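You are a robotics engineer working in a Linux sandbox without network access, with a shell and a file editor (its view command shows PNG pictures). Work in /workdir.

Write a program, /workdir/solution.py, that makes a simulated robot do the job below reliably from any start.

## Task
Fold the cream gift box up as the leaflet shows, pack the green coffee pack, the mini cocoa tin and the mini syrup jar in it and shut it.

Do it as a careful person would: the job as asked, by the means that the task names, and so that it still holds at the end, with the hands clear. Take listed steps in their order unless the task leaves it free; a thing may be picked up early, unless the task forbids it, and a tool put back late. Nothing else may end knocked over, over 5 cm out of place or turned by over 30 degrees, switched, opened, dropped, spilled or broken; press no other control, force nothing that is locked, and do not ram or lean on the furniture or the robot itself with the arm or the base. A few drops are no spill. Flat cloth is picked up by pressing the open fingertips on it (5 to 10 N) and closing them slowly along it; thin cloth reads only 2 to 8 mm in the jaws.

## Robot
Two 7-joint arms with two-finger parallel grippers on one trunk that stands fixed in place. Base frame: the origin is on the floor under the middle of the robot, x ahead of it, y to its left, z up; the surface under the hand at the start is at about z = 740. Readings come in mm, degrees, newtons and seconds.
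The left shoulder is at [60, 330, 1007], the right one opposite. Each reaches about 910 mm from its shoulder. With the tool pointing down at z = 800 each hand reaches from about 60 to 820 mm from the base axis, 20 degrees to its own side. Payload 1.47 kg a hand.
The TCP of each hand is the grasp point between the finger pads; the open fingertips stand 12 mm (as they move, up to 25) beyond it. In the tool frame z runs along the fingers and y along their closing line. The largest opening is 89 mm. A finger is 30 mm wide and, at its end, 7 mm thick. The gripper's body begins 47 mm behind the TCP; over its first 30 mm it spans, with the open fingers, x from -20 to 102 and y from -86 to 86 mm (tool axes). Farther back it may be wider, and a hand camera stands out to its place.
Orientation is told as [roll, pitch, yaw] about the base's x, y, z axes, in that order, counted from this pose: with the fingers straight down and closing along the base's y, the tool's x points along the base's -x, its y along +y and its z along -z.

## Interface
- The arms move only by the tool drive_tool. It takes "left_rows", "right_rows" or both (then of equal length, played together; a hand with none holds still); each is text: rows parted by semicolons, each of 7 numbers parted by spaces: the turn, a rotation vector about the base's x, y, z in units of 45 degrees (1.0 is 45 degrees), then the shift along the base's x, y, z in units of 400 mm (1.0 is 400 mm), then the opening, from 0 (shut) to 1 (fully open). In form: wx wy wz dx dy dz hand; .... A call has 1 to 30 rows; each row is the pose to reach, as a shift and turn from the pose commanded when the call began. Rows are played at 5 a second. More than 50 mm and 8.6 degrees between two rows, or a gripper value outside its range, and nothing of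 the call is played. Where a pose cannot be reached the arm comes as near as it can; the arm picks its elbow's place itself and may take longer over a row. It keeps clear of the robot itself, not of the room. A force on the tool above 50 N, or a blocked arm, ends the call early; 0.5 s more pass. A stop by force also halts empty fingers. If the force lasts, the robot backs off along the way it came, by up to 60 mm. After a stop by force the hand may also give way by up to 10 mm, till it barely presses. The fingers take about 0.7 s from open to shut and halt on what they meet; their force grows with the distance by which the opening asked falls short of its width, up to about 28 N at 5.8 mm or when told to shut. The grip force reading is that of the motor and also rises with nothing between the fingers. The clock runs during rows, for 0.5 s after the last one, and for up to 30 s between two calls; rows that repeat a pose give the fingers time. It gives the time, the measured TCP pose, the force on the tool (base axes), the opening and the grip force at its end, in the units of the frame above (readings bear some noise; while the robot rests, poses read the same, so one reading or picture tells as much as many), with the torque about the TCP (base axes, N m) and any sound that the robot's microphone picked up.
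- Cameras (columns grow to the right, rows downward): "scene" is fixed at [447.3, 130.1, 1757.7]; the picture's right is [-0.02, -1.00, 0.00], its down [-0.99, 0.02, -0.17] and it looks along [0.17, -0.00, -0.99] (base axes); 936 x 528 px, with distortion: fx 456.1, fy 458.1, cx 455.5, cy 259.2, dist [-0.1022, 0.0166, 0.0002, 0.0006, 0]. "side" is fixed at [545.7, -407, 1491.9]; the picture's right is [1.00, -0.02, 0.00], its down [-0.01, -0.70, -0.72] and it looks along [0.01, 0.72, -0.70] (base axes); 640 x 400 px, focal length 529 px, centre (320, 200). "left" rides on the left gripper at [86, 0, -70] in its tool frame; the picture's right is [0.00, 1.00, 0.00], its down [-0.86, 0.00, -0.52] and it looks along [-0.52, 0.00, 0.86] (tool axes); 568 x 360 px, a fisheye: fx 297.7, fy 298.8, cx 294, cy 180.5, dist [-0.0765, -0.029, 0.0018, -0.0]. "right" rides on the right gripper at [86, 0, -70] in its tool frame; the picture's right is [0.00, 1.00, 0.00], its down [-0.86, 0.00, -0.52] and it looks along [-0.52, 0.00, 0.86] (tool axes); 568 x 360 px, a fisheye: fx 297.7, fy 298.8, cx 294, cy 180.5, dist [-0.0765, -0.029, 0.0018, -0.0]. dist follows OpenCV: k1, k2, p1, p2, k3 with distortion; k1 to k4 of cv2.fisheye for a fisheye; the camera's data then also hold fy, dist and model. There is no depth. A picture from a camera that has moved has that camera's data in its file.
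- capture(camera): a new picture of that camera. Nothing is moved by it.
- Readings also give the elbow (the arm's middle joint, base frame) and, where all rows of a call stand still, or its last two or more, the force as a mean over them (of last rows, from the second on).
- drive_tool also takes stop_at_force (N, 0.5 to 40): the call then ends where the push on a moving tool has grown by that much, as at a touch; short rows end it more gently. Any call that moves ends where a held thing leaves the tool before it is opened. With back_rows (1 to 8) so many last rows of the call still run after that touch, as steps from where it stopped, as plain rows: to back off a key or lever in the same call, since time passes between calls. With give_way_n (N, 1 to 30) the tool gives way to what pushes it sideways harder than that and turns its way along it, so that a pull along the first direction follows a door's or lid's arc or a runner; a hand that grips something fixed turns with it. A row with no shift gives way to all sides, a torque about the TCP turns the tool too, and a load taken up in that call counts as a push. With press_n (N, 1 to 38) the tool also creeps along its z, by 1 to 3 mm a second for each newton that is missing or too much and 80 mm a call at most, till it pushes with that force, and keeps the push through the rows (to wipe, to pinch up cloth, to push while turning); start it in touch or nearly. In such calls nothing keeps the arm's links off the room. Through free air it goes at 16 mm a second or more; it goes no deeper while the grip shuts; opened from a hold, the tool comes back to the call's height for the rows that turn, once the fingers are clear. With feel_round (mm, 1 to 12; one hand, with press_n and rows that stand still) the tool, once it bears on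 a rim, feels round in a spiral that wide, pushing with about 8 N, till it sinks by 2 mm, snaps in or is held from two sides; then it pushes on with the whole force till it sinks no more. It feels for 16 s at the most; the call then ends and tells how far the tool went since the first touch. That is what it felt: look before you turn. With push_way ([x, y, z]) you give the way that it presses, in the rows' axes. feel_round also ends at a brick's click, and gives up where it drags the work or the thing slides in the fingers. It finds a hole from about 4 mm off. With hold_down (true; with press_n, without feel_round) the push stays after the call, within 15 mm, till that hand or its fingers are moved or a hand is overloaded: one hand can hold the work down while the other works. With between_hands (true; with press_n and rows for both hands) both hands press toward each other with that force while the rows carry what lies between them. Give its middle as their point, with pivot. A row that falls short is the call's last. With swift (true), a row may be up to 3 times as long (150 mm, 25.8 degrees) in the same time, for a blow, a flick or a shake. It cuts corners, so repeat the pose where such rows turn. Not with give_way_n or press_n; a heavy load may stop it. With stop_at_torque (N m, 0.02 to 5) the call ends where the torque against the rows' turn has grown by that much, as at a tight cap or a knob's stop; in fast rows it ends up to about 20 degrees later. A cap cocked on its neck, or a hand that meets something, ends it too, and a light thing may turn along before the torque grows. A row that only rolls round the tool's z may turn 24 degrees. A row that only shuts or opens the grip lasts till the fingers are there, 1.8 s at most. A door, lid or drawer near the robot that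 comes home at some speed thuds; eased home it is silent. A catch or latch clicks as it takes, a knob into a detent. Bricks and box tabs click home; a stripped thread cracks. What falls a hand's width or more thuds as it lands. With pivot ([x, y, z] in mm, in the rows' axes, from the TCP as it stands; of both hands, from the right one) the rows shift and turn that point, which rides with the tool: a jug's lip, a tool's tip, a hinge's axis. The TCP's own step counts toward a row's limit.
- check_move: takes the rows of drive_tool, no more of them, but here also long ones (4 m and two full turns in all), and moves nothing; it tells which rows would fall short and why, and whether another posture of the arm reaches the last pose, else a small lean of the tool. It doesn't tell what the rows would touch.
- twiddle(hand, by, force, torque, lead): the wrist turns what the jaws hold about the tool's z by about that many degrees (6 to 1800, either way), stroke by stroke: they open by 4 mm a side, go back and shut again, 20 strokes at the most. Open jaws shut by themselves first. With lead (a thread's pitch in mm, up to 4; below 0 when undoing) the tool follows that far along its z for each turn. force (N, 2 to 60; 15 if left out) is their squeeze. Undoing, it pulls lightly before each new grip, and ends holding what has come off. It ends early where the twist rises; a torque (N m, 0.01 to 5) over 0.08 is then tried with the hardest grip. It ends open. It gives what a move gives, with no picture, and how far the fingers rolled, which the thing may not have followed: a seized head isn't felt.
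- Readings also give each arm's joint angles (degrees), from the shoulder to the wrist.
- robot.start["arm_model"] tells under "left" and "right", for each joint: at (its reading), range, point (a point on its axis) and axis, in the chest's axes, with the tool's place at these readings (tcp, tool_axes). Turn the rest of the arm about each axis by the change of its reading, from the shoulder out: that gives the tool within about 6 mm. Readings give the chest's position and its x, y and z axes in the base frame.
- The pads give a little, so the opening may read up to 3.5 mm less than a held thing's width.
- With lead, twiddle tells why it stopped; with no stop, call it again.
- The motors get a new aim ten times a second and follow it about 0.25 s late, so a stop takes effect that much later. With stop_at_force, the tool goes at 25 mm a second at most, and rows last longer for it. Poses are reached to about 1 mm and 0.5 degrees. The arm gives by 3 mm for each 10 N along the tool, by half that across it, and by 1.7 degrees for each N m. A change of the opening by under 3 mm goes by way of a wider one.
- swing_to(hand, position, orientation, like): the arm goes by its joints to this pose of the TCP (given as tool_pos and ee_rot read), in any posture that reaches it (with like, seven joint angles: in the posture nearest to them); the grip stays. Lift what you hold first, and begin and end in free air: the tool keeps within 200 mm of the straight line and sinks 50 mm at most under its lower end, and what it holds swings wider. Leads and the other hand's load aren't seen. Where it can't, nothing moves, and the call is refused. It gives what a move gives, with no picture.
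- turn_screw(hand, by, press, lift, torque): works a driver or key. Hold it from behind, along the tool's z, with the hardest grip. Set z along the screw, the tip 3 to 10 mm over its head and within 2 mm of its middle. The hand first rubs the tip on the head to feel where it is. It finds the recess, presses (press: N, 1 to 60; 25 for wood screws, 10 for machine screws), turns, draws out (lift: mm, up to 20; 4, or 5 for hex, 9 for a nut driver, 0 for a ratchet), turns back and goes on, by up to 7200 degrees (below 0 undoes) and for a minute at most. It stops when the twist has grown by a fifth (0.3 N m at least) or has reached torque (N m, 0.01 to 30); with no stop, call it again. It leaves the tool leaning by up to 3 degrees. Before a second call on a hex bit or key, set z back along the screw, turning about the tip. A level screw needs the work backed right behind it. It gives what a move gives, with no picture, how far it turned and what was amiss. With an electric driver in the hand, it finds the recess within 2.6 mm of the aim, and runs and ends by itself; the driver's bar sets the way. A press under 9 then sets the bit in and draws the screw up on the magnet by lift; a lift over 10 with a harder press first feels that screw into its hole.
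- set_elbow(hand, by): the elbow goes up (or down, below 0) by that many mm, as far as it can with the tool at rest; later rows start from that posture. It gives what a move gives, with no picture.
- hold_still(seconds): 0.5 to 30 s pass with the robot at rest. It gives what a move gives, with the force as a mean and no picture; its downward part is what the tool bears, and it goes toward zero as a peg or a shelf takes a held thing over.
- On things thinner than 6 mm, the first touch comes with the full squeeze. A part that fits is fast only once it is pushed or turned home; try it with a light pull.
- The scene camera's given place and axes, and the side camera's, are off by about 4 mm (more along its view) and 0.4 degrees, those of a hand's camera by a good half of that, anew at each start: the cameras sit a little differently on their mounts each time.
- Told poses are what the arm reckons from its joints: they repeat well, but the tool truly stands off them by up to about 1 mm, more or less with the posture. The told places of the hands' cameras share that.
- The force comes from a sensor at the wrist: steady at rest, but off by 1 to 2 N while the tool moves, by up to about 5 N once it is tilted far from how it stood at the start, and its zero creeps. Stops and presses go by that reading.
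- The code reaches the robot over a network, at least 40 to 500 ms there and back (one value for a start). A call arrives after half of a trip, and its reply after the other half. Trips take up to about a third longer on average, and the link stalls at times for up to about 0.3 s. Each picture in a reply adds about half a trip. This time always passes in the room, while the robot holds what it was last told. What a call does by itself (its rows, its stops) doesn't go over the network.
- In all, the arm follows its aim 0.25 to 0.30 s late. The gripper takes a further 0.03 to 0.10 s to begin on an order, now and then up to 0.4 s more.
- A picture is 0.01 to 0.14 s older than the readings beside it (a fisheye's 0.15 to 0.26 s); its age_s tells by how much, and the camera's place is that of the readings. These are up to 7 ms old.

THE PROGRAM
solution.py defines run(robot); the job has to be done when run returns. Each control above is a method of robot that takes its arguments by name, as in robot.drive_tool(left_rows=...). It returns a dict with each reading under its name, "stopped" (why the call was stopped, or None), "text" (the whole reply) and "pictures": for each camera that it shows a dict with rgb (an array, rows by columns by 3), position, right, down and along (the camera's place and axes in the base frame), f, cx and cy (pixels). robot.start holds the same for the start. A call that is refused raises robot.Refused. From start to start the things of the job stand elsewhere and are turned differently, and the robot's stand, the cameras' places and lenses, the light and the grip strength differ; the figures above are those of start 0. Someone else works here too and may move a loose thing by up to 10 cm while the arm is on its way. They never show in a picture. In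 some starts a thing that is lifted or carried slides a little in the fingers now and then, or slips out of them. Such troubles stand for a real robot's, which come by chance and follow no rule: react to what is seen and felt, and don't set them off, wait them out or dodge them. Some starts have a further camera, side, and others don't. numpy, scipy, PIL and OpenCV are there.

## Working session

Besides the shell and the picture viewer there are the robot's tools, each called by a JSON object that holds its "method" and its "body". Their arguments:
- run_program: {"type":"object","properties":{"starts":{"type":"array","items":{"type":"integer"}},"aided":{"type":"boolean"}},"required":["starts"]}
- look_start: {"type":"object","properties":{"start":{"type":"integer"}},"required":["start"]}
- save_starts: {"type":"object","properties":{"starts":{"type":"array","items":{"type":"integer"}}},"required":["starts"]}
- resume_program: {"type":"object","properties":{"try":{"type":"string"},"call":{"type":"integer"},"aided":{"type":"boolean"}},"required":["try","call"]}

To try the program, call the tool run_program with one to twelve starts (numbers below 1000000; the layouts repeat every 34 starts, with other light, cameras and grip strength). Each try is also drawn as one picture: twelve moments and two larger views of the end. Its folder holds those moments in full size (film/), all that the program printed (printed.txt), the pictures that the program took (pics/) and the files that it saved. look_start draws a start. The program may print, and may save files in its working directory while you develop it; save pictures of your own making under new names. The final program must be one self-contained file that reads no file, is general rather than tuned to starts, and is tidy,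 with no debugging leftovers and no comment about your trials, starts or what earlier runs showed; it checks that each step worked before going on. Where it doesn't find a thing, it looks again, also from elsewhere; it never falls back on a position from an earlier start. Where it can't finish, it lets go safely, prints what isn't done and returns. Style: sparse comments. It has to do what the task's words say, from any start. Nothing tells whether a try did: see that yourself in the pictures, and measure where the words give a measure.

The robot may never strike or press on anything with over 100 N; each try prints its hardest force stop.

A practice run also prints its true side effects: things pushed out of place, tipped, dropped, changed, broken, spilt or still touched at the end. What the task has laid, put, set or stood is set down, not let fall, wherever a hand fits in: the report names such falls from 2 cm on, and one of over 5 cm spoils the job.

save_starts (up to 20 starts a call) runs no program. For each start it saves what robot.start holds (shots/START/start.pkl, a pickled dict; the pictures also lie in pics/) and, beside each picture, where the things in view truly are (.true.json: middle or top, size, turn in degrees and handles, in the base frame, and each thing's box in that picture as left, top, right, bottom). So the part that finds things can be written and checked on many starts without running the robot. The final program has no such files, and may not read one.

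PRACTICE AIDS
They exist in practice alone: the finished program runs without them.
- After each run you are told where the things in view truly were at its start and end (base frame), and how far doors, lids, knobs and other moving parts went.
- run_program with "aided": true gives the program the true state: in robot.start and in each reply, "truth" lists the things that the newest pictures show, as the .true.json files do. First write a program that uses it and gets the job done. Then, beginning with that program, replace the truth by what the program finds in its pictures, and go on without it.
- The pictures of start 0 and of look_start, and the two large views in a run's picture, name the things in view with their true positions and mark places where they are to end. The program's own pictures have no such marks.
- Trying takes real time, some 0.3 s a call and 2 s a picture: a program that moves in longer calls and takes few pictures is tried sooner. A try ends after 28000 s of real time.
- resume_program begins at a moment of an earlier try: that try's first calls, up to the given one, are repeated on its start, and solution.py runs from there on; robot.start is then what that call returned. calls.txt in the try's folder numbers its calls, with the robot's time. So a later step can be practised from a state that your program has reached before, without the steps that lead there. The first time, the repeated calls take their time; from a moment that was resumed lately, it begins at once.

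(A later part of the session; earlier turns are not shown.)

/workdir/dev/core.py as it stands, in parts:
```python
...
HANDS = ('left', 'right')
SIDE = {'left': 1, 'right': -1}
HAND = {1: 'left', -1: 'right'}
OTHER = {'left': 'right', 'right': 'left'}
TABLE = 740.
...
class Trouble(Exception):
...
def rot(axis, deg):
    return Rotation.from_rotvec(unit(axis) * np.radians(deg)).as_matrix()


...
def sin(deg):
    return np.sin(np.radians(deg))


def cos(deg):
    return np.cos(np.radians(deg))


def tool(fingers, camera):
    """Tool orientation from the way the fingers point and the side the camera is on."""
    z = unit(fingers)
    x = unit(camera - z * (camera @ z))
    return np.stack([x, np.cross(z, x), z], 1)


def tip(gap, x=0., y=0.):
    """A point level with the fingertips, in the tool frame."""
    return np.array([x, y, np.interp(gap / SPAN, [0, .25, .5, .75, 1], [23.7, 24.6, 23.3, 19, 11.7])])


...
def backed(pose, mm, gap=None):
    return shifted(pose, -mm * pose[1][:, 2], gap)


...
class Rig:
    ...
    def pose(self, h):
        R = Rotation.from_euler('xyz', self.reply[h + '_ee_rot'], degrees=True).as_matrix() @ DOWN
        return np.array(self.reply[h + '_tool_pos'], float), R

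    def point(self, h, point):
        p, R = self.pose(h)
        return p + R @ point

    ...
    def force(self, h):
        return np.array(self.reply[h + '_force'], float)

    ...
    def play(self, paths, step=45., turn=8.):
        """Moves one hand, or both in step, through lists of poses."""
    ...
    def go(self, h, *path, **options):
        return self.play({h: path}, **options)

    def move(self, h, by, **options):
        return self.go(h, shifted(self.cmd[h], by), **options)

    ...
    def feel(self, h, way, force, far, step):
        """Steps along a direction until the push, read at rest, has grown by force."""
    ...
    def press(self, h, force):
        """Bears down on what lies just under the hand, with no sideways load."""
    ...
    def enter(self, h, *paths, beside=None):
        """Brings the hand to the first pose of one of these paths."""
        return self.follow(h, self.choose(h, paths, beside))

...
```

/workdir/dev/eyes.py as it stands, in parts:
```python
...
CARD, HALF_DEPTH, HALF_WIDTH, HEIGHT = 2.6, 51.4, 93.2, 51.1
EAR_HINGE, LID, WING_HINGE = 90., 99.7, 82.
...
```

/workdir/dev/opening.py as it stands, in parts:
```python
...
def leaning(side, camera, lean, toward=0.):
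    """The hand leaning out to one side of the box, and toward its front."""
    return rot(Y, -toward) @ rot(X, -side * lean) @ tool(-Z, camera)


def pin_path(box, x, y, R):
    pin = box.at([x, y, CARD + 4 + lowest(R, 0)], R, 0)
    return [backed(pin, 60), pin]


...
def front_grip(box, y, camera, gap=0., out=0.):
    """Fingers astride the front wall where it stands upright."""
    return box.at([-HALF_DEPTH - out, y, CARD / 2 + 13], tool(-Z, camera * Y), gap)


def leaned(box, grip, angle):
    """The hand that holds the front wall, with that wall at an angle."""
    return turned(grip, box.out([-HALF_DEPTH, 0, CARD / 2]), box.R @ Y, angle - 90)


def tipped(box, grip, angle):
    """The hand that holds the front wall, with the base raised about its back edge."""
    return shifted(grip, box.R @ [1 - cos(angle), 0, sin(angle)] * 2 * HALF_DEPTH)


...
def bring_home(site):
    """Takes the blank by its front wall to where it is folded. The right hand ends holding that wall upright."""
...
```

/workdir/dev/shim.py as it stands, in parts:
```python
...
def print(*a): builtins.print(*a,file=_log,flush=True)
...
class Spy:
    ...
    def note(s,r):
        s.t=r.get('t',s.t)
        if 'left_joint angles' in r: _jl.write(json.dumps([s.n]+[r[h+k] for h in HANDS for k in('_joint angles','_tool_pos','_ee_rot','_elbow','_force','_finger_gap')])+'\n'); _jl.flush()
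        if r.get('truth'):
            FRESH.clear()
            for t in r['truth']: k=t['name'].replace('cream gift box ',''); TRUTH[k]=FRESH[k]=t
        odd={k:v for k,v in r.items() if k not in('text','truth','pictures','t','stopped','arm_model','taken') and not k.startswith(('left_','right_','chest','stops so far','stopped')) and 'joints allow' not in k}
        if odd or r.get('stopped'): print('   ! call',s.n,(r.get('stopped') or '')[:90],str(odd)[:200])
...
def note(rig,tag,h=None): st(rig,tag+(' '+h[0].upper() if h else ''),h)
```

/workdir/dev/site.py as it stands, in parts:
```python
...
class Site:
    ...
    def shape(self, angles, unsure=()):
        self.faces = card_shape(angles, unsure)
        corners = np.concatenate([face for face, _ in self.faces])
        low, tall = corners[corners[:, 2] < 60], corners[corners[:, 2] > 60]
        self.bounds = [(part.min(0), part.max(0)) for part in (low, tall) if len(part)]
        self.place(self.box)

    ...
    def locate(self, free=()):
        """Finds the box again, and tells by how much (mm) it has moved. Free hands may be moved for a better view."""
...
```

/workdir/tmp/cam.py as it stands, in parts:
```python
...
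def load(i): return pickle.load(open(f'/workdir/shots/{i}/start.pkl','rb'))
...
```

View /workdir/runs/044_start0/film.png

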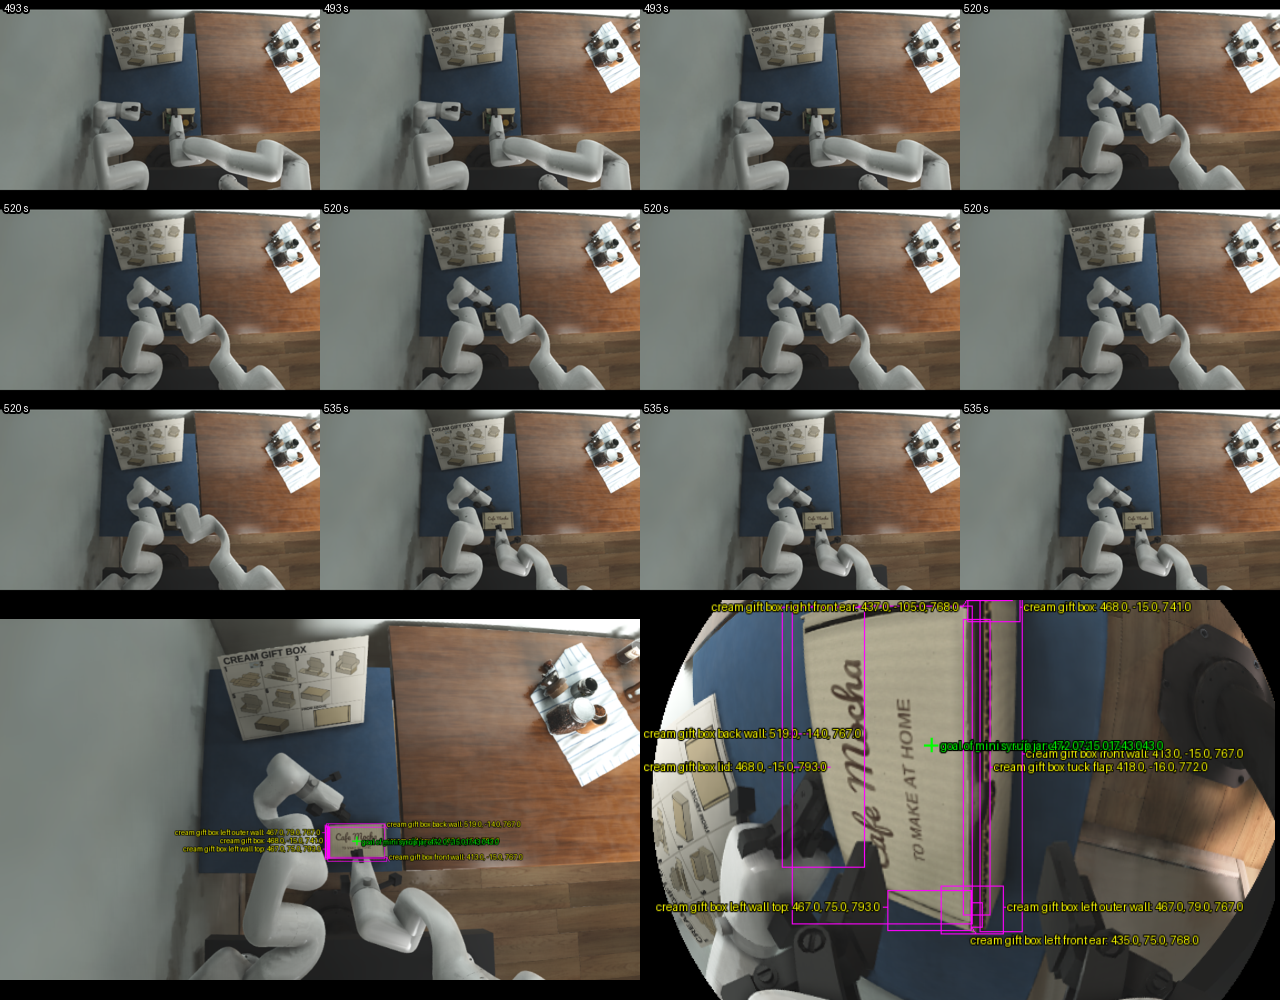

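```bash
cd /workdir; for r in 028 032 033 034 035; do echo "=== $r"; cut -c1-210 runs/${r}_start0/log.txt | head -60; done
```

```text
=== 028
   ! call 0  {'taken': ''}
   swing left [ -2. -11.  22. 129.  39.  76.  10.] [ -2. -11.  22. 129.  39.  76.  10.] 70.9
   enter left 61
pinned c11 t81 F[-2.9  0.1 29.2] gap0.0 F=89 box[465, -14, 742] 0 t1
tipped c12 t84 F[-2.7  1.6 -3.8] gap2.9 F=2 B=88 box[516, -14, 793] 0 t88
   ! call 13  {'taken': ''}
tipped c14 t85 F[ 3.7  0.4 -1.8] gap2.9 F=48 B=40 box[478, -14, 776] 0 t41
lowered c17 t90 F[0.3 1.  2.1] gap2.9 F=89 B=37 box[466, -14, 742] 0 t1
   ! call 18  {'taken': ''}
push60 c19 t93 F[-0.1 -0.3  0.5] gap0.0 F=89 B=59 lid=3 box[465, -14, 742] 0 t1
   ! call 20  {'taken': ''}
push115 c21 t96 F[ 0.7 -0.3  1.5] gap0.0 F=45 B=114 lid=6 box[465, -15, 742] 0 t0
   ! call 22  {'taken': ''}
push125 c23 t97 F[ 0.  -0.2  1.8] gap0.0 F=46 B=124 lid=6 box[465, -14, 743] 0 t1
push133 c24 t98 F[ 0.1 -0.6  1.5] gap0.0 F=46 B=132 lid=6 box[465, -14, 743] 0 t1
push138 c25 t99 F[ 1.9 -0.3  3.2] gap0.0 F=46 B=136 lid=7 box[464, -14, 743] 0 t1
push143 c26 t100 F[ 5.4 -0.6  8.5] gap0.0 F=45 B=138 lid=6 tuck=-4 Lbe=-3 box[463, -14, 742] 0 t0
push148 c27 t100 F[ 7.5  1.  18.7] gap0.0 F=45 B=140 lid=2 tuck=-4 Lbe=-7 box[463, -14, 741] 0 t0
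   ! call 28  {'taken': ''}
released c29 t104 F[-0.9  0.   0.5] gap0.0 F=44 B=74 Lbe~-7 box[465, -15, 742] 0 t0
front up c30 t107 F[-0.6 -0.1  2.1] gap2.9 F=90 B=70 Lbe~-7 box[464, -15, 742] 0 t0
   ! call 31  {'taken': ''}
=== 032
   ! call 0  {'taken': ''}
   swing left [ -87.  -57.   64.  135.   82.  115. -132.] [ -83.  -51.   64.  136.   79.  109. -131.] 111.8
   enter left 66
rear c4 t118 F[-1.4  0.2  0.8] gap0.0 F=89 B=70 Lbe=147 box[466, -15, 742] 0 t0
   ! call 5  {'taken': ''}
front c7 t124 F[0.1 0.2 0.8] gap0.0 F=89 B=67 Lfe=155 Lbe=75 box[465, -14, 742] 0 t0
under c11 t130 F[-1.  -0.2  0.6] gap0.0 F=58 B~67 Lfe=79 Lbe=75 box[474, -14, 769] 0 t32
   ! call 12  {'taken': ''}
lowered c13 t132 F[-0.8  0.2  0.5] gap0.0 F=58 B~67 Lfe=79 Lbe=75 Lo=11 Lt=6 Li=5 box[466, -14, 742] 0 t1
risen c14 t135 F[-0.8  0.7  0.4] gap0.0 F=58 B~67 Lfe=86 Lbe=86 Lo=83 Lt=7 Li=6 box[466, -14, 742] 0 t0
rest c16 t140 F[-0.7  0.1  0.6] gap0.0 F=90 B=66 Lfe=84 Lbe~86 Lo=36 box[466, -15, 742] 0 t0
   ! call 17  {'taken': ''}
   enter left 12
took 2.9
handed c22 t151 F[0.  0.  1.5] gap2.9 F=89 B=66 Lfe=84 Lbe=75 Lo=36 box[465, -15, 742] 0 t0
   swing right [ -67.  -27.   54.  136.   63.   88. -128.] [ -61.  -23.   49.  136.   60.   85. -127.] 158.7
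   enter right 75
rear c26 t165 F[-1.  -1.4  1. ] gap0.0 F=89 B=68 Lfe=83 Lbe=75 Lo=36 Rbe=149 box[465, -15, 742] 0 t0
   ! call 27  {'taken': ''}
front c29 t172 F[ 0.3 -1.1  0.6] gap0.0 F=89 B~66 Lfe=83 Lbe=75 Lo=36 Rfe=153 Rbe=76 box[465, -15, 742] 0 t0
under c33 t178 F[-0.3 -0.4  0.5] gap0.0 F=59 B=67 Lfe=79 Lbe=75 Lo=36 Rfe=77 Rbe~76 box[473, -15, 769] 0 t31
   ! call 34  {'taken': ''}
lowered c35 t180 F[-0.6 -0.8  0.6] gap0.0 F=58 B~67 Lfe=79 Lbe=75 Lo=36 Rfe=77 Rbe=76 Ro=11 Rt=6 Ri=5 box[466, -16, 742] 0 t0
risen c36 t183 F[-0.8 -1.1  0.2] gap0.0 F=58 B~67 Lfe=79 Lbe=75 Lo=36 Rfe=86 Rbe=86 Ro=84 Rt=8 Ri=7 box[465, -16, 742] 0 t0
rest c38 t188 F[-0.2  0.1  0.7] gap0.0 F=89 B=66 Lfe=83 Lbe=75 Lo=35 Rfe=83 Rbe~86 Ro=36 box[465, -17, 742] 0 t0
   ! call 39  {'taken': ''}
   swing right [ -17.  -14.   42.  128.    7.   55. -158.] [ -14.  -14.   40.  128.    6.   54. -157.] 191.2
   enter right 42
astride c43 t195 F[-0.7  0.2  0.2] gap29.9 F=89 B~66 Lfe=84 Lbe=75 Lo=35 Rfe=84 Rbe=76 Ro=36 box[465, -16, 742] 0 t0
   ! call 44  {'taken': ''}
pinched c47 t198 F[-0.4 -0.9  1. ] gap3.2 F=90 B~66 Lfe=84 Lbe=75 Lo=35 Rfe=91 Rbe=91 Ro=36 box[465, -16, 741] 0 t0
   ! call 48  {'taken': ''}
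   ! call 50  {'taken': ''}
drag [  3.8 -89.3  25.8] c50 t200 F[-2.8 -3.  14.5] gap3.2 F=90 B~66 Lfe=84 Lbe=75 Lo=35 Rfe=93 Rbe=93 Ro=36 box[465, -16, 741] 0 t0
   ! call 52  {'taken': ''}
drag [  4.  -86.8  25.3] c52 t201 F[-3.5 -2.8 25.2] gap3.5 F=90 B~66 Lfe=85 Lbe=75 Lo=35 Rfe=96 Rbe=96 Ro=36 box[465, -16, 741] 0 t0
   ! call 54  {'taken': ''}
drag [  3.  -89.   18.3] c54 t202 F[-2.4 -4.  24.8] gap3.2 F=91 B~66 Lfe=86 Lbe=75 Lo=35 Rfe=93 Rbe=92 Ro=36 box[465, -16, 741] 0 t0
   ! call 56  {'taken': ''}
drag [  2.2 -88.6  14. ] c56 t204 F[-3.7 -5.4 24.4] gap3.2 F=91 B~66 Lfe=86 Lbe=75 Lo=35 Rfe=92 Rbe=92 Ro=36 box[464, -16, 741] 0 t0
   ! call 58  {'taken': ''}
drag [  1.6 -88.8   9.7] c58 t205 F[-3.6 -5.4 24.8] gap3.2 F=92 B~66 Lfe=86 Lbe=76 Lo=32 Rfe=92 Rbe=92 Ro=36 box[464, -16, 741] 0 t0
   ! call 59  {'taken': ''}
=== 033
   ! call 0  {'taken': ''}
[ 462.8 -103.9  769.9] [ 462.7 -104.   772.2]
relax c1 t206 F[-3.2 -4.5 22.9] gap3.2 F=92 Lfe=86 Lbe=76 Lo=29 Rfe=92 Rbe=92 Ro=36 box[464, -15, 741] 0 t0
relax c2 t207 F[ 1.4 -2.1  9.4] gap3.2 F=91 Lfe=85 Lbe=76 Lo=28 Rfe=91 Rbe=91 Ro=36 box[464, -15, 742] 0 t0
relax c3 t207 F[ 1.4 -2.1  5.7] gap3.2 F=91 Lfe=85 Lbe=75 Lo=29 Rfe=91 Rbe=91 Ro=36 box[464, -16, 742] 0 t0
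   ! call 6  {'taken': ''}
free c6 t210 F[ 0.1 -1.8  6.6] gap3.2 F=91 B=86 Lfe=85 Lbe~75 Lo~29 Rfe=90 Rbe=90 Ro=36 box[463, -15, 741] 0 t0
   swing left [-81. -56.  61. 134.  74.  99. 137.] [-78. -52.  60. 135.  72.  95. 138.] 213.7
   enter left 23
rise c10 t217 F[-0.5 -0.3  0.4] gap0.0 F=91 B=86 Lfe~85 Lbe~75 Lo=29 Rfe=90 Rbe=90 Ro=36 box[463, -14, 741] 0 t0
rise c11 t218 F[-0.8  0.   0.1] gap0.0 F=91 B=86 Lfe~85 Lbe~75 Lo=31 Lt=2 Li=2 Rfe=90 Rbe=90 Ro=36 box[463, -14, 741] 0 t0
rise c12 t219 F[-0.2  0.1 -0.2] gap0.0 F=91 B~86 Lfe=87 Lbe~75 Lo=46 Lt=2 Li=2 Rfe=90 Rbe=90 Ro=36 box[463, -14, 742] 0 t0
rise c13 t220 F[-0.4  0.   0. ] gap0.0 F~91 B~86 Lfe=88 Lbe~75 Lo=60 Lt=2 Li=2 Rfe=90 Rbe=90 Ro=36 box[463, -14, 742] 0 t0
rise c14 t221 F[-0.2  0.3  0.1] gap0.0 F~91 B~86 Lfe=88 Lbe~75 Lo=75 Lt=3 Li=3 Rfe=90 Rbe=90 Ro=36 box[463, -14, 742] 0 t0
rise c15 t222 F[-0.6  0.5  0.2] gap0.0 F~91 B~86 Lfe=89 Lbe=89 Lo=88 Lt=4 Li=4 Rfe=90 Rbe=90 Ro=36 box[462, -14, 742] 0 t0
   ! call 16  {'taken': ''}
over c17 t223 F[0.1 2.2 0.1] gap9.6 F~91 B~86 Lfe=90 Lbe=90 Lo=90 Lt=13 Li=11 Rfe=90 Rbe=90 Ro=36 box[462, -14, 742] 0 t1
over c18 t224 F[-0.3  1.4  1.8] gap19.7 F~91 B~86 Lfe=90 Lbe=90 Lo=90 Lt=31 Li=13 Rfe=90 Rbe=90 Ro=36 box[462, -15, 741] 0 t0
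over c19 t225 F[ 0.1 -0.5  2.7] gap28.7 F~91 B~86 Lfe=90 Lbe=90 Lo=90 Lt=53 Li=13 Rfe=90 Rbe=90 Ro=36 box[462, -15, 741] 0 t0
over c20 t226 F[-0.8 -0.3  1.9] gap35.7 F~91 B~86 Lfe=89 Lbe=89 Lo=88 Lt=76 Li=12 Rfe=90 Rbe=90 Ro=36 box[462, -15, 741] 0 t0
over c21 t227 F[-0.5 -0.3  1.8] gap35.7 F~91 B~86 Lfe=89 Lbe=89 Lo=88 Lt=84 Li=11 Rfe=90 Rbe=90 Ro=36 box[462, -15, 741] 0 t0
down c22 t228 F[-1.7 -0.8  2.9] gap36.0 F~91 B~86 Lfe=89 Lbe=89 Lo=88 Lt=98 Li=16 Rfe=90 Rbe=90 Ro=36 box[462, -15, 741] 0 t0
down c23 t229 F[-0.1 -0.8  2.6] gap36.0 F~91 B~86 Lfe=89 Lbe=90 Lo=88 Lt=98 Li=36 Rfe=90 Rbe=90 Ro=36 box[462, -15, 741] 0 t0
down c24 t230 F[ 0.2 -1.4  1.5] gap36.0 F~91 B~86 Lfe=89 Lbe=90 Lo=88 Lt=98 Li=48 Rfe=90 Rbe=90 Ro=35 box[462, -14, 741] 0 t0
   ! call 25  {'taken': ''}
   ! call 26  {'taken': ''}
shut c27 t231 F[ 0.2 -2.6 -0.2] gap28.1 F~91 B~86 Lfe=89 Lbe=90 Lo=89 Lt=98 Li=54 Rfe=90 Rbe=90 Ro=35 box[462, -14, 741] 0 t0
shut c28 t232 F[ 0.1 -0.4 -0.2] gap22.9 F~91 B~86 Lfe=89 Lbe=89 Lo=89 Lt=97 Li=62 Rfe=90 Rbe=90 Ro=35 box[462, -14, 742] 0 t0
shut c29 t234 F[-0.7  2.5  2.4] gap15.7 F~91 B~86 Lfe=89 Lbe=89 Lo=89 Lt=76 Li=95 Rfe=90 Rbe=90 Ro=34 box[462, -14, 741] 0 t0
shut c30 t236 F[-0.2  3.5  1.6] gap9.9 F~91 B~86 Lfe=90 Lbe=90 Lo=90 Lt=79 Li=100 Rfe=90 Rbe=90 Ro=34 box[462, -15, 741] 0 t0
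   ! call 31  {'heard': 'click'}
shut c31 t242 F[-0.6  3.4  2. ] gap9.6 F~91 B~86 Lfe=90 Lbe=90 Lo=90 Lt=80 Li=100 Rfe=90 Rbe=90 Ro=34 box[462, -15, 741] 0 t0
   ! call 32  {'taken': ''}
   ! call 35  {'taken': ''}
free c35 t245 F[ 0.8 -0.1  2.7] gap9.6 F=82 B~86 Lfe=89 Lbe=89 Lo=90 Lt=80 Li=100 Rfe=77 Rbe=77 Ro~21 box[463, -17, 741] 0 t0
   swing right [  76.  -56.  -66.  140.  -27.   55. -154.] [  76.  -55.  -66.  140.  -27.   55. -154.] 249.6
   enter right 50
rise c39 t253 F[-0.4 -0.1  0.7] gap0.0 F=82 B=86 Lfe=89 Lbe=89 Lo=90 Lt=80 Li=100 Rfe~77 Rbe~77 Ro=29 box[463, -17, 741] 0 t0
rise c40 t254 F[-0.2  0.   0. ] gap0.0 F=82 B=86 Lfe=89 Lbe=89 Lo=90 Lt=80 Li=100 Rfe~77 Rbe~77 Ro=32 box[463, -17, 741] 0 t0
rise c41 t255 F[-0.4 -0.3  0.6] gap0.0 F=82 B~86 Lfe=89 Lbe=89 Lo=90 Lt=80 Li=100 Rfe=79 Rbe~77 Ro=46 Rt=2 Ri=2 box[463, -17, 742] 0 t0
rise c42 t256 F[-0.2 -0.9  0.3] gap0.0 F~82 B~86 Lfe=89 Lbe=89 Lo=90 Lt=80 Li=100 Rfe=83 Rbe~77 Ro=60 Rt=2 Ri=2 box[463, -17, 741] 0 t0
rise c43 t257 F[-0.4 -0.1  0.6] gap0.0 F~82 B~86 Lfe=89 Lbe=89 Lo=90 Lt=80 Li=100 Rfe=86 Rbe~77 Ro=74 Rt=3 Ri=3 box[463, -17, 741] 0 t0
rise c44 t258 F[-0.5 -0.4  0. ] gap0.0 F~82 B~86 Lfe=89 Lbe=89 Lo=90 Lt=80 Li=100 Rfe=89 Rbe~77 Ro=87 Rt=4 Ri=4 box[463, -17, 742] 0 t0
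   ! call 45  {'taken': ''}
over c46 t259 F[-0.2 -2.   0.1] gap9.9 F~82 B~86 Lfe=90 Lbe=90 Lo=90 Lt=80 Li=100 Rfe=90 Rbe~77 Ro=90 Rt=13 Ri=10 box[462, -17, 743] 0 t1
over c47 t260 F[ 0.2 -1.   1.7] gap20.3 F~82 B~86 Lfe=90 Lbe=90 Lo=90 Lt=80 Li=100 Rfe=90 Rbe=90 Ro=90 Rt=28 Ri=13 box[462, -16, 741] 0 t0
over c48 t261 F[-0.4 -0.4  2.6] gap27.5 F~82 B~86 Lfe=89 Lbe=90 Lo=90 Lt=80 Li=100 Rfe=90 Rbe=90 Ro=90 Rt=55 Ri=12 box[462, -16, 741] 0 t0
over c49 t262 F[-1.2  0.7  2.7] gap36.0 F~82 B~86 Lfe=89 Lbe=89 Lo=90 Lt=80 Li=100 Rfe=90 Rbe=90 Ro=90 Rt=77 Ri=10 box[462, -17, 741] 0 t0
over c50 t263 F[-0.7  0.4  2.8] gap36.0 F~82 B~86 Lfe=89 Lbe=89 Lo=90 Lt=80 Li=100 Rfe=90 Rbe=90 Ro=90 Rt=83 Ri=12 box[462, -17, 741] 0 t0
down c51 t264 F[-1.9  1.   2.7] gap36.0 F~82 B~86 Lfe=89 Lbe=89 Lo=90 Lt=80 Li=100 Rfe=90 Rbe=90 Ro=90 Rt=87 Ri=35 box[463, -17, 741] 0 t0
down c52 t265 F[-0.3  1.2  2.8] gap36.0 F~82 B~86 Lfe=89 Lbe=89 Lo=90 Lt=80 Li=100 Rfe=89 Rbe=89 Ro=90 Rt=88 Ri=50 box[463, -17, 741] 0 t0
down c53 t266 F[-1.1  1.2  1.6] gap36.0 F~82 B~86 Lfe=89 Lbe=89 Lo=90 Lt=80 Li=100 Rfe=89 Rbe=89 Ro=90 Rt=88 Ri=62 box[463, -17, 741] 0 t0
   ! call 54  {'taken': ''}
   ! call 55  {'taken': ''}
shut c56 t267 F[-0.7  2.   0.6] gap28.4 F~82 B~86 Lfe=89 Lbe=89 Lo=90 Lt=80 Li=100 Rfe=89 Rbe=89 Ro=89 Rt=88 Ri=67 box[463, -18, 741] 0 t0
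shut c57 t268 F[-0.1  1.1  0.7] gap21.2 F~82 B~86 Lfe=89 Lbe=89 Lo=90 Lt=80 Li=100 Rfe=89 Rbe=89 Ro=89 Rt=88 Ri=75 box[463, -18, 742] 0 t0
   ! call 58 stopped in row 3 (right hand): the held thing left the tool; the commanded pose is now the {}
=== 034
shut c1 t280 F[-1.3 -1.5  1.8] gap9.6 Lfe=89 Lbe=89 Lo=90 Lt=80 Li=100 Rfe=90 Rbe=90 Ro=90 Rt=71 Ri=109 box[463, -16, 741] 0 t0
shut c2 t281 F[-1.  -1.4  2.6] gap9.6 Lfe=89 Lbe=89 Lo=90 Lt=80 Li=100 Rfe=90 Rbe=90 Ro=90 Rt=71 Ri=109 box[463, -16, 741] 0 t0
drag [-2.2  1.5  8.8] c3 t282 F[-3.7 -3.8 10.3] gap9.6 Lfe=89 Lbe=89 Lo=90 Lt=80 Li=100 Rfe=90 Rbe=90 Ro=90 Rt=71 Ri=109 box[463, -16, 741] 0 t0
drag [-5.1  2.2 15.9] c4 t284 F[-5.9 -4.6 15.7] gap9.6 Lfe=90 Lbe=90 Lo=90 Lt=80 Li=100 Rfe=90 Rbe=90 Ro=90 Rt=77 Ri=103 box[463, -16, 741] 0 t0
drag [-1.8  2.  17.2] c5 t285 F[-8.7 -6.8 23.2] gap9.6 Lfe=90 Lbe=90 Lo=90 Lt=81 Li=100 Rfe=90 Rbe=90 Ro=90 Rt=77 Ri=103 box[463, -16, 741] 0 t0
drag [-5.7  2.8 25. ] c6 t286 F[-9.  -8.5 30. ] gap9.6 Lfe=90 Lbe=90 Lo=90 Lt=81 Li=100 Rfe=90 Rbe=90 Ro=90 Rt=78 Ri=102 box[463, -16, 741] 0 t0
relax c7 t288 F[-1.6 -2.9  8.3] gap9.6 Lfe=90 Lbe=90 Lo=90 Lt=81 Li=100 Rfe=90 Rbe=90 Ro=90 Rt=79 Ri=101 box[463, -16, 741] 0 t0
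free c14 t292 F[ 0.3  0.  -0.4] gap24.4 Lfe=89 Lbe~89 Lo=89 Lt=81 Li=98 Rfe=89 Rbe=89 Ro=90 Rt=78 Ri=101 box[463, -16, 741] 0 t0
green coffee pack -30 -2
green coffee pack -210 50
   swing left [-71. -42.  60. 130.  23.  86. -56.] [-67. -38.  58. 130.  20.  85. -52.] 301.1
   enter left 48
grip 41.2
weight [-1.2 -0.1 -1.9]
feel 4.3 [ 5.3 47.3 16. ]
put c32 t324 F[ 0.8  0.1 -0.2] gap48.4 F=82 B~85 lid~26 Lfe=90 Lbe=90 Lo=89 Lt=81 Li=98 Rfe=89 Rbe~89 Ro=90 Rt~78 Ri=101 box[410, -181, 813] 37 t108
[ 6.8 45.5 16. ]
mini cocoa tin -180 -500
mini cocoa tin -135 -235
mini cocoa tin -90 -202
mini cocoa tin -45 -204
mini cocoa tin 0 -65
mini cocoa tin 45 -61
mini cocoa tin 90 -58
mini cocoa tin 135 -500
   enter left -58
=== 035
   ! call 5  {'heard': 'click'}
touch [ -4.  -88.6  57.2] c5 t298 F[-2.6 -1.2  7.3] gap0.0 Lfe=89 Lbe=89 Lo=89 Lt=81 Li=98 Rfe=90 Ro=90 Rt=80 Ri=99 box[463, -16, 741] 0 t0
press [ -4.1 -88.4  57. ] c6 t299 F[-4.5 -1.9 13.1] gap0.0 Lfe=89 Lbe=89 Lo=89 Lt=81 Li=98 Rfe=91 Ro=90 Rt=80 Ri=99 box[463, -15, 741] 0 t0
press [ -4.  -88.3  56.8] c7 t299 F[-5.2 -2.9 15.8] gap0.0 Lfe=89 Lbe=89 Lo=89 Lt=81 Li=98 Rfe=91 Ro=90 Rt=82 Ri=98 box[463, -15, 741] 0 t0
press [ -4.1 -88.2  56.3] c8 t300 F[-6.8 -4.3 21.1] gap0.0 Lfe=89 Lbe=89 Lo=89 Lt=81 Li=98 Rfe=91 Ro=90 Rt=84 Ri=96 box[463, -15, 741] 0 t0
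press [ -4.  -87.9  56. ] c9 t301 F[-8.6 -6.  26.6] gap0.0 Lfe=89 Lbe=89 Lo=89 Lt=81 Li=98 Rfe=91 Ro=91 Rt=86 Ri=93 box[464, -15, 741] 0 t0
press [ -3.9 -87.8  55.8] c10 t302 F[-10.2  -6.4  31.8] gap0.0 Lfe=89 Lbe=89 Lo=89 Lt=81 Li=98 Rfe=91 Ro=91 Rt=88 Ri=92 box[464, -15, 741] 0 t0
off c11 t303 F[-0.6  0.5  0.5] gap0.0 Lfe=89 Lbe=89 Lo=89 Lt=81 Li=98 Rfe=89 Ro=90 Rt=88 Ri=92 box[463, -15, 741] 0 t0
touch [-3.8 89.1 55.8] c16 t308 F[-0.9  0.1  3.5] gap0.0 F=83 Lfe=89 Lbe=89 Lo=90 Lt=81 Li=98 Rfe=89 Ro~90 Rt=88 Ri~92 box[463, -15, 741] 0 t0
press [-3.6 88.8 55.5] c17 t309 F[-2.3  0.3  7.3] gap0.0 F=83 Lfe=89 Lbe=89 Lo=90 Lt=83 Li=96 Rfe=89 Ro~90 Rt=88 Ri~92 box[463, -15, 741] 0 t0
press [-3.6 88.5 55.2] c18 t309 F[-2.8  0.5  9.1] gap0.0 F=83 Lfe=89 Lbe=89 Lo=90 Lt=86 Li=93 Rfe=89 Ro~90 Rt=88 Ri~92 box[464, -15, 741] 0 t0
press [-3.4 88.4 55. ] c19 t310 F[-4.4  0.9 13.2] gap0.0 F=83 B=85 Lfe=90 Lbe=90 Lo=90 Lt=88 Li=92 Rfe~89 Ro~90 Rt=88 Ri~92 box[464, -15, 741] 0 t0
press [-3.3 88.3 54.8] c20 t311 F[-5.8  0.5 17.1] gap0.0 F=84 B=85 Lfe=90 Lbe=90 Lo=90 Lt=88 Li=91 Rfe~89 Ro~90 Rt=88 Ri~92 box[464, -15, 741] 0 t0
press [-3.3 88.3 54.7] c21 t312 F[-7.2  0.8 21. ] gap0.0 F=84 B=85 Lfe=90 Lbe=90 Lo=90 Lt=89 Li=90 Rfe~89 Ro~90 Rt=88 Ri~92 box[464, -15, 741] 0 t0
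off c22 t313 F[ 0.2  0.4 -0.3] gap0.0 F~84 B~85 Lfe=89 Lbe~90 Lo=90 Lt=89 Li=90 Rfe=89 Ro=89 Rt=88 Ri=92 box[463, -15, 741] 0 t0
green coffee pack -30 0
green coffee pack -210 27
   swing left [  3. -17.   1. 131.  -7.  81. -24.] [  3. -17.   1. 131.  -7.  81. -25.] 321.7
   enter left 27
grip 41.2
weight [ 0.2 -0.3 -1. ]
feel 4.4 [ 5.4 46.3 17.4]
put c41 t344 F[ 0.8 -0.2 -0.8] gap48.4 F=84 B=85 Lfe=89 Lbe=89 Lo=89 Lt=89 Li=90 Rfe~89 Ro~89 Rt~88 Ri~92 box[463, -15, 741] 0 t0
[ 3.8 45.5 19. ]
mini cocoa tin -180 -500
mini cocoa tin -135 -500
mini cocoa tin -90 -14
mini cocoa tin -45 -18
mini cocoa tin 0 2
mini cocoa tin 45 2
mini cocoa tin 90 2
mini cocoa tin 135 -500
   enter left 2
grip 44.1
weight [ 0.1 -0.1 -0.6]
feel 2.0999999999999996 [22.6 -8.  22.2]
put c56 t365 F[ 0.8  0.1 -0.7] gap50.5 F=84 B=85 Lfe~89 Lbe~89 Lo~89 Lt=89 Li~90 Rfe=89 Ro=89 Rt=88 Ri=92 box[463, -15, 741] 0 t0
[21.6 -8.5 21. ]
mini syrup jar -180 -18
mini syrup jar -135 -30
mini syrup jar -90 -30
mini syrup jar -45 -33
mini syrup jar 0 -47
mini syrup jar 45 -18
mini syrup jar 90 -18
mini syrup jar 135 -18
   enter left -18
```

```bash
cd /workdir; cat > dev/folding.py <<'E'


def stand_off(R, normal):
    """How far the shut fingers stand out from their tip's middle along a direction."""
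    return max(normal @ R @ p for x in (-1, 1) for y in (-1, 1) for p in ([15 * x, 6 * y, 0], [8 * x, 13 * y, -10]))


def hold_front(site, h):
    """Sees to it that this hand holds the front wall upright, and gives its pose."""
    rig = site.rig
    if not site.holds('front'):
        bring_home(site)
    if site.holds('front') != h:
        box, side = site.box, SIDE[h]
        astride = front_grip(box, 60 * side, side, 24)
        rig.enter(h, [backed(astride, 70), astride, leaned(box, astride, 58), tipped(box, astride, 32)])
        rig.go(h, astride, step=25, touch=15)
        site.take(h, 'front', 1.2, 5)
        site.release(OTHER[h], 24, 90)
    return rig.cmd[h]


def raise_back(site):
    """Creases the back wall's hinge by tipping the base up, then bends that wall well past upright."""
    grip = hold_front(site, 'right')
    rig, box = site.rig, site.box

    def push(angle, r, below=0):
        return box.at([HALF_DEPTH + r * cos(angle), 40, r * sin(angle) - below], rot(X, -35) @ tool(-Z, X), 0, tip(0, -15))

    pin = pin_path(box, 73, 50, rot(Y, 22) @ rot(X, -28) @ tool(-Z, X))
    rig.enter('left', pin + [push(50, 230), push(90, 196), push(139, 110)], beside=rig.ahead('right', [tipped(box, grip, 60)]))
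    rig.go('left', pin[-1], step=25)
    rig.press('left', 30)
    rig.go('right', *[tipped(box, grip, a) for a in (*range(10, 91, 10), 80, 70, 60, 50, 40)], step=18)
    note(rig, 'tipped', 'right')
    rig.go('left', backed(rig.cmd['left'], 15), step=8)
    rig.go('left', backed(rig.cmd['left'], 60), push(50, 240))
    rig.go('right', *[tipped(box, grip, a) for a in (30, 20, 10, 0)], step=18)
    rig.go('left', push(38, 220), push(35, 208, 20), *[push(a, 196, 22) for a in (40, 50, 60)], step=20)
    arc = [(70, 196, 22, 90), (80, 196, 22, 80), (90, 196, 30, 70), (98, 150, 0, 60), (105, 115, 0, 50), (115, 110, 0, 45)]
    rig.play({'left': [push(*a[:3]) for a in arc], 'right': [leaned(box, grip, a[3]) for a in arc]}, step=20, turn=6)
    rig.go('left', *[push(a, 110) for a in (125, 133, 139)], step=12)
    note(rig, 'pushed', 'left')
    rig.go('left', *[push(a, 110) for a in (130, 115, 100, 85)], push(80, 150), push(75, 196), push(75, 230), step=20)
    rig.go('right', grip, turn=6)
    site.confirm({'back': 69}, LEANING)


def ear_sweep(box, side, end, wall_angle):
    """The shut fingertips push an ear of the front (end -1) or back (end 1) wall round its hinge."""
    hinge = np.array([end * HALF_DEPTH, side * EAR_HINGE, CARD / 2])
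    up = np.array([end * cos(wall_angle), 0, sin(wall_angle)])
    inward = np.array([-end * sin(wall_angle), 0, cos(wall_angle)])
    path = []
    for a in (*range(-20, 141, 20), 155):
        along, normal = cos(a) * side * Y + sin(a) * inward, cos(a) * inward - sin(a) * side * Y
        R = leaning(side, -side * Y, 45, np.interp(a, [60, 140], [0, 20]) * (end > 0))
        path.append(box.at(hinge + 20 * up + 30 * along - (stand_off(R, normal) + CARD / 2) * normal, R, 0))
    return path


def fold_side(site, side):
    """Turns both ears of one side in, then tips the base to get under the side wall and raises that."""
    h, other = HAND[side], HAND[-side]
    grip = hold_front(site, other)
    rig, box = site.rig, site.box

    def at(u, v, w, lean=45, point=None):
        return box.at([u, side * v, w], leaning(side, -side * Y, lean), 0, point)

    def under(v, w, lean=45):
        return at(-22, v, w, lean, tip(0, 15))

    rear, front = ear_sweep(box, side, 1, 69), ear_sweep(box, side, -1, 90)
    rise = [under(HALF_WIDTH + r * cos(a), r * sin(a), lean)
            for a, r, lean in ((22, 97, 45), (34, 96, 45), (47, 96, 42), (60, 97, 36), (74, 97, 30), (88, 97, 25))]
    rig.enter(h, [at(95, 175, 65), rear[0], rear[-1], front[0], front[-1], under(218, 26), rise[-1]])
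    rig.go(h, *rear, step=14)
    note(rig, 'rear', h)
    rig.go(h, *rear[-2:3:-1], at(0, 160, 40), at(-75, 160, 40), step=25)
    rig.go(h, *front, step=14)
    note(rig, 'front', h)
    rig.go(h, *front[-2:3:-1], at(-25, 170, 45), under(220, 55), under(218, 26), step=25)
    rig.go(other, tipped(box, grip, 16), tipped(box, grip, 32), step=18)
    rig.go(h, under(190, 26), step=15)
    rig.go(other, leaned(box, grip, 58), step=10)
    rig.go(h, *rise, step=14)
    note(rig, 'risen', h)
    rig.go(h, *rise[-2:1:-1], under(185, 70, 40), under(185, 110, 35), step=25)
    rig.go(other, grip, turn=6)
    site.confirm({h + ' front ear': 83, h + ' back ear': 76, h + ' wall': 36}, (h + ' wall', h + ' rim', h + ' inner wall'))


def take_ears(site):
    """The right hand pinches both ears of its side and draws them down, which sets the long walls upright."""
    hold_front(site, 'left')
    rig, box = site.rig, site.box

    def at(u, w, gap, v=EAR_HINGE):
        return box.at([u, -v, w], leaning(-1, -X, 0, 9), gap)

    rig.enter('right', [at(4, 80, 30, 95), at(4, 26, 30), at(-2, 6, 0)])
    rig.go('right', at(4, 26, 30, 95), step=20, touch=15)
    rig.go('right', at(4, 26, 10), step=4)
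    site.take('right', 'ears', 1.5, 6.5)
    rest = rig.force('right')[2]
    for u, w in ((1.5, 19), (-.5, 12), (-2, 6), (-2, 2), (-2, -2)):
        rig.go('right', at(u, w, 0), step=3)
        if rig.force('right')[2] - rest > 33:
            break
    for _ in range(5):
        push = rig.force('right')[2] - rest
        if push < 8:
            break
        rig.move('right', Z * (push - 5) / 2.6)
    site.release('left', 24, 90)
    site.shape({'back': 86})
    note(rig, 'ears', 'right')


def roll_over(site, side):
    """Stands a side wall up, rolls its inner wall over the ears and squeezes it home."""
    rig, box, h = site.rig, site.box, HAND[side]

    def heel(a, r, lean):
        return box.at([-12, side * (HALF_WIDTH + r * cos(a)), r * sin(a)], leaning(side, -X, lean, 8), 0,
                      tip(0, 0, -side * 13) - 10 * Z)

    def inner(v, w, lean, gap, u=-12):
        return box.at([u, side * v, w], leaning(side, -X, lean, 8), gap, tip(gap, 0, -side * (gap / 2 + 3)))

    def astride(gap):
        return box.at([-4, side * (EAR_HINGE - .25 * max(gap - 10, 0)), 18], leaning(side, -X, 0, 8), gap)

    rise = [heel(*k) for k in ((25, 130, 30), (30, 105, 32), (45, 96, 34), (60, 96, 32), (75, 96, 28), (88, 96, 25))]
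    over = [inner(90 - r * sin(a) + 5 * cos(a), 54 + r * cos(a), lean, gap) for a, r, lean, gap in
            ((20, 38, 20, 10), (40, 35, 15, 20), (60, 31, 10, 28), (80, 28, 5, 36), (90, 27, 0, 36))]
    rig.enter(h, rise + over + [astride(36)])
    rig.go(h, *rise, step=14)
    rig.go(h, *over, *[inner(63, w, 0, 36, -4) for w in (42, 30, 18)], step=8)
    note(rig, 'down', h)
    for gap in (28, 20, 14, 10):
        rig.go(h, astride(gap), astride(gap), step=4)
    site.take(h, 'wall', 8, 11.5)
    site.shape({h + ' ' + part: angle for part, angle in LOCKED.items()}, sure=[h + ' ' + part for part in LOCKED])
    note(rig, 'rolled', h)


def hold_side(site, side):
    rig, h = site.rig, HAND[side]
    site.locate()
    astride = site.box.at([-12, side * EAR_HINGE, 38], leaning(side, -X, 0, 16), 28)
    rig.enter(h, [backed(astride, 50), astride])
    rig.go(h, astride, step=25, touch=15)
    site.take(h, 'wall', 8, 11.5)
    rig.move(h, -3 * Z)


def lock_left(site):
    take_ears(site)
    roll_over(site, 1)


def lock_right(site):
    if site.holds('wall') != 'left':
        hold_side(site, 1)
    if site.holds('ears'):
        site.release('right', 30, 90)
    roll_over(site, -1)
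    for h in HANDS:
        site.release(h, 24, 60)


def seat_walls(site):
    """Presses on the rim of each side wall, so that its tabs sit fully in their slots."""
    rig = site.rig
    site.shape({'front': 84, 'back': 85}, sure=('front', 'back'))
    for h in ('right', 'left'):
        over = site.box.at([-4, SIDE[h] * 89, 64], leaning(SIDE[h], -X, 0, 8), 0)
        rig.enter(h, [backed(over, 40), over])
        rig.go(h, over, step=25, touch=15)
        rest = rig.force(h)[2]
        if rig.feel(h, -Z, 3, 14, 2) is None:
            raise Trouble('the %s wall is not standing' % h)
        for _ in range(8):
            if rig.force(h)[2] - rest < 26:
                rig.move(h, -2 * Z)
        height = rig.point(h, tip(0))[2] - TABLE
        note(rig, 'rim at %.1f' % height, h)
        rig.go(h, over, backed(over, 60))
        if not 50 < height < 59:
            raise Trouble('the %s wall did not seat' % h)
E
python3 - <<'P'
import pickle,numpy as np
L=pickle.load(open('/workdir/tmp/layouts.pkl','rb'))
for i,l in L.items():
    it=np.array(l['items'])[:,:2]; d=[np.linalg.norm(it[a]-it[b]) for a,b in((0,1),(0,2),(1,2))]
    print(i,np.round(l['edges']),np.round(l['box']),np.round(l['items']).tolist(),np.round(d),np.round(l['edges'][2]-it[:,1]),np.round(l['leaflet']) if l['leaflet'] is not None else None)
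P
```

```text
0 [ 372. -174.  487.] [500. 100.   1.] [[675.0, 408.0, -30.0], [722.0, 264.0, 113.0], [490.0, 388.0, 164.0]] [151. 186. 263.] [ 79. 223.  99.] [838. 144.   8.]
1 [ 423. -117.  532.] [570. 143. -26.] [[759.0, 431.0, 187.0], [601.0, 444.0, 28.0], [676.0, 416.0, 204.0]] [159.  84.  80.] [101.  88. 116.] [863. 233. -12.]
2 [ 423. -172.  483.] [ 682.   93. -170.] [[768.0, 401.0, 38.0], [674.0, 330.0, 238.0], [594.0, 329.0, 104.0]] [118. 188.  80.] [ 82. 153. 154.] [880. 133.   2.]
3 [ 419. -120.  539.] [607. 103. -70.] [[677.0, 304.0, 202.0], [769.0, 353.0, 165.0], [502.0, 467.0, -43.0]] [104. 239. 290.] [235. 186.  72.] [884. 194.  -9.]
4 [320. -72. 586.] [466. 243.   9.] [[565.0, 427.0, 234.0], [595.0, 542.0, 145.0], [480.0, 497.0, -75.0]] [119. 110. 123.] [159.  44.  89.] [756. 196.   5.]
5 [ 273. -170.  485.] [494. -12. -58.] [[422.0, 346.0, -57.0], [347.0, 435.0, 149.0], [350.0, 246.0, 65.0]] [116. 123. 189.] [139.  50. 239.] [736. 244.  -3.]
6 [ 220. -117.  539.] [ 467.  122. -177.] [[413.0, 376.0, 3.0], [433.0, 497.0, 179.0], [545.0, 472.0, 200.0]] [123. 163. 115.] [163.  42.  67.] [632. 176.  -7.]
7 [ 423. -122.  539.] [573.  47.  38.] [[767.0, 472.0, 208.0], [585.0, 355.0, 106.0], [544.0, 501.0, 142.0]] [216. 225. 152.] [ 67. 184.  38.] [886. 201.  -2.]
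8 [ 370. -118.  540.] [552. 104.   9.] [[606.0, 448.0, 178.0], [523.0, 353.0, 44.0], [669.0, 302.0, 249.0]] [126. 159. 155.] [ 92. 187. 238.] [820. 137.  10.]
9 [ 464. -117.  539.] [592. 122.  29.] [[820.0, 325.0, -83.0], [670.0, 469.0, 196.0], [556.0, 424.0, 138.0]] [208. 282. 123.] [214.  70. 115.] [890. 249.  10.]
10 [ 367. -116.  537.] [538. 111. -11.] [[530.0, 480.0, -7.0], [765.0, 465.0, 36.0], [472.0, 405.0, 104.0]] [235.  95. 299.] [ 57.  72. 132.] [792. 122.   8.]
11 [ 318. -173.  491.] [ 490.   14. -128.] [[601.0, 379.0, 95.0], [376.0, 337.0, 88.0], [477.0, 388.0, 208.0]] [229. 124. 113.] [112. 154. 103.] [729. 120.   4.]
12 [ 373. -115.  531.] [653. 137. 165.] [[706.0, 441.0, -15.0], [465.0, 423.0, 71.0], [430.0, 334.0, -90.0]] [242. 296.  96.] [ 90. 108. 197.] [825. 268.  -9.]
13 [ 419. -170.  488.] [ 594.   99. -155.] [[654.0, 330.0, 40.0], [713.0, 419.0, -86.0], [550.0, 344.0, 79.0]] [107. 105. 179.] [158.  69. 144.] [841.  78.   6.]
14 [371. -67. 586.] [550. 213. -33.] [[682.0, 420.0, -66.0], [493.0, 412.0, -66.0], [499.0, 493.0, 215.0]] [189. 197.  81.] [166. 174.  93.] [834. 197.   0.]
15 [ 421. -172.  487.] [579.  92.   4.] [[585.0, 417.0, 189.0], [487.0, 328.0, 270.0], [650.0, 288.0, -9.0]] [132. 144. 168.] [ 70. 159. 199.] [867. 110.   0.]
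16 [371. -68. 584.] [517. 154.  18.] [[702.0, 373.0, 194.0], [512.0, 516.0, -78.0], [414.0, 390.0, 208.0]] [238. 289. 160.] [211.  68. 194.] [841. 254.   2.]
17 [ 420. -167.  489.] [502. 100.   6.] [[743.0, 273.0, -70.0], [524.0, 349.0, 24.0], [644.0, 319.0, 85.0]] [232. 109. 124.] [216. 140. 170.] [872. 188.  -9.]
18 [ 268. -171.  493.] [376. 193.  21.] [[614.0, 387.0, 118.0], [432.0, 447.0, 96.0], [657.0, 233.0, 10.0]] [192. 160. 311.] [106.  46. 260.] [737. 110.   4.]
19 [421. -70. 586.] [580. 211.  -8.] [[652.0, 534.0, 48.0], [545.0, 525.0, 59.0], [538.0, 446.0, 105.0]] [107. 144.  79.] [ 52.  61. 140.] [846. 329.  -5.]
20 [371. -19. 639.] [489. 233.  20.] [[724.0, 505.0, -1.0], [449.0, 559.0, -38.0], [541.0, 556.0, 81.0]] [280. 190.  92.] [134.  80.  83.] [818. 285.  -4.]
21 [ 420. -124.  537.] [601. 145. 118.] [[780.0, 438.0, -4.0], [660.0, 414.0, 267.0], [725.0, 319.0, 149.0]] [122. 131. 115.] [ 99. 123. 218.] [890. 210.   6.]
22 [ 270. -177.  488.] [419.  63.   1.] [[573.0, 323.0, 262.0], [405.0, 369.0, 242.0], [489.0, 377.0, 66.0]] [174. 100.  84.] [165. 119. 111.] [747. 223.  -7.]
23 [ 370. -168.  487.] [515.  46.  -9.] [[745.0, 361.0, -22.0], [596.0, 288.0, 159.0], [566.0, 378.0, 138.0]] [166. 180.  95.] [126. 199. 109.] [762. 196.  19.]
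24 [ 317. -168.  491.] [402. 100.  -4.] [[612.0, 364.0, 125.0], [494.0, 324.0, -43.0], [493.0, 399.0, 248.0]] [125. 124.  75.] [127. 167.  92.] [752. 121.   3.]
25 [ 370. -168.  484.] [472.  62.   4.] [[530.0, 395.0, 242.0], [626.0, 255.0, -34.0], [419.0, 287.0, 65.0]] [170. 155. 209.] [ 89. 229. 197.] [ 620. -119.    0.]
26 [ 371. -175.  492.] [480.  58.  23.] [[677.0, 351.0, 189.0], [626.0, 425.0, 204.0], [541.0, 392.0, 129.0]] [ 90. 142.  91.] [141.  67. 100.] [844. 129. -10.]
27 [ 372. -121.  532.] [516. 137.   5.] [[639.0, 342.0, 167.0], [556.0, 439.0, 47.0], [475.0, 391.0, 254.0]] [128. 171.  94.] [190.  93. 141.] [816. 309.  -7.]
28 [ 470. -122.  539.] [604.  92. -32.] [[812.0, 324.0, 10.0], [580.0, 429.0, -29.0], [726.0, 373.0, 221.0]] [255.  99. 156.] [215. 110. 166.] [940. 198.  10.]
29 [418. -73. 589.] [615. 163. -35.] [[698.0, 511.0, -89.0], [535.0, 524.0, 48.0], [640.0, 394.0, 200.0]] [164. 131. 167.] [ 78.  65. 195.] [890. 365.  -9.]
30 [319. -72. 587.] [513. 142.  -4.] [[565.0, 435.0, 246.0], [701.0, 529.0, 14.0], [433.0, 445.0, 101.0]] [165. 132. 281.] [152.  58. 142.] [772. 294.   1.]
31 [ 219. -121.  535.] [402. 175.  -1.] [[547.0, 383.0, -86.0], [481.0, 501.0, 130.0], [470.0, 404.0, 209.0]] [135.  80.  98.] [152.  34. 131.] [655. 149.  -9.]
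32 [ 416. -120.  542.] [581.  76.  23.] [[465.0, 355.0, 262.0], [740.0, 475.0, 110.0], [667.0, 381.0, 73.0]] [300. 204. 119.] [187.  67. 161.] [834. 108.   6.]
33 [ 371. -117.  538.] [498. 186. -21.] [[671.0, 327.0, 188.0], [624.0, 494.0, 246.0], [764.0, 429.0, -3.0]] [173. 138. 154.] [211.  44. 109.] [783. 107.   3.]
```

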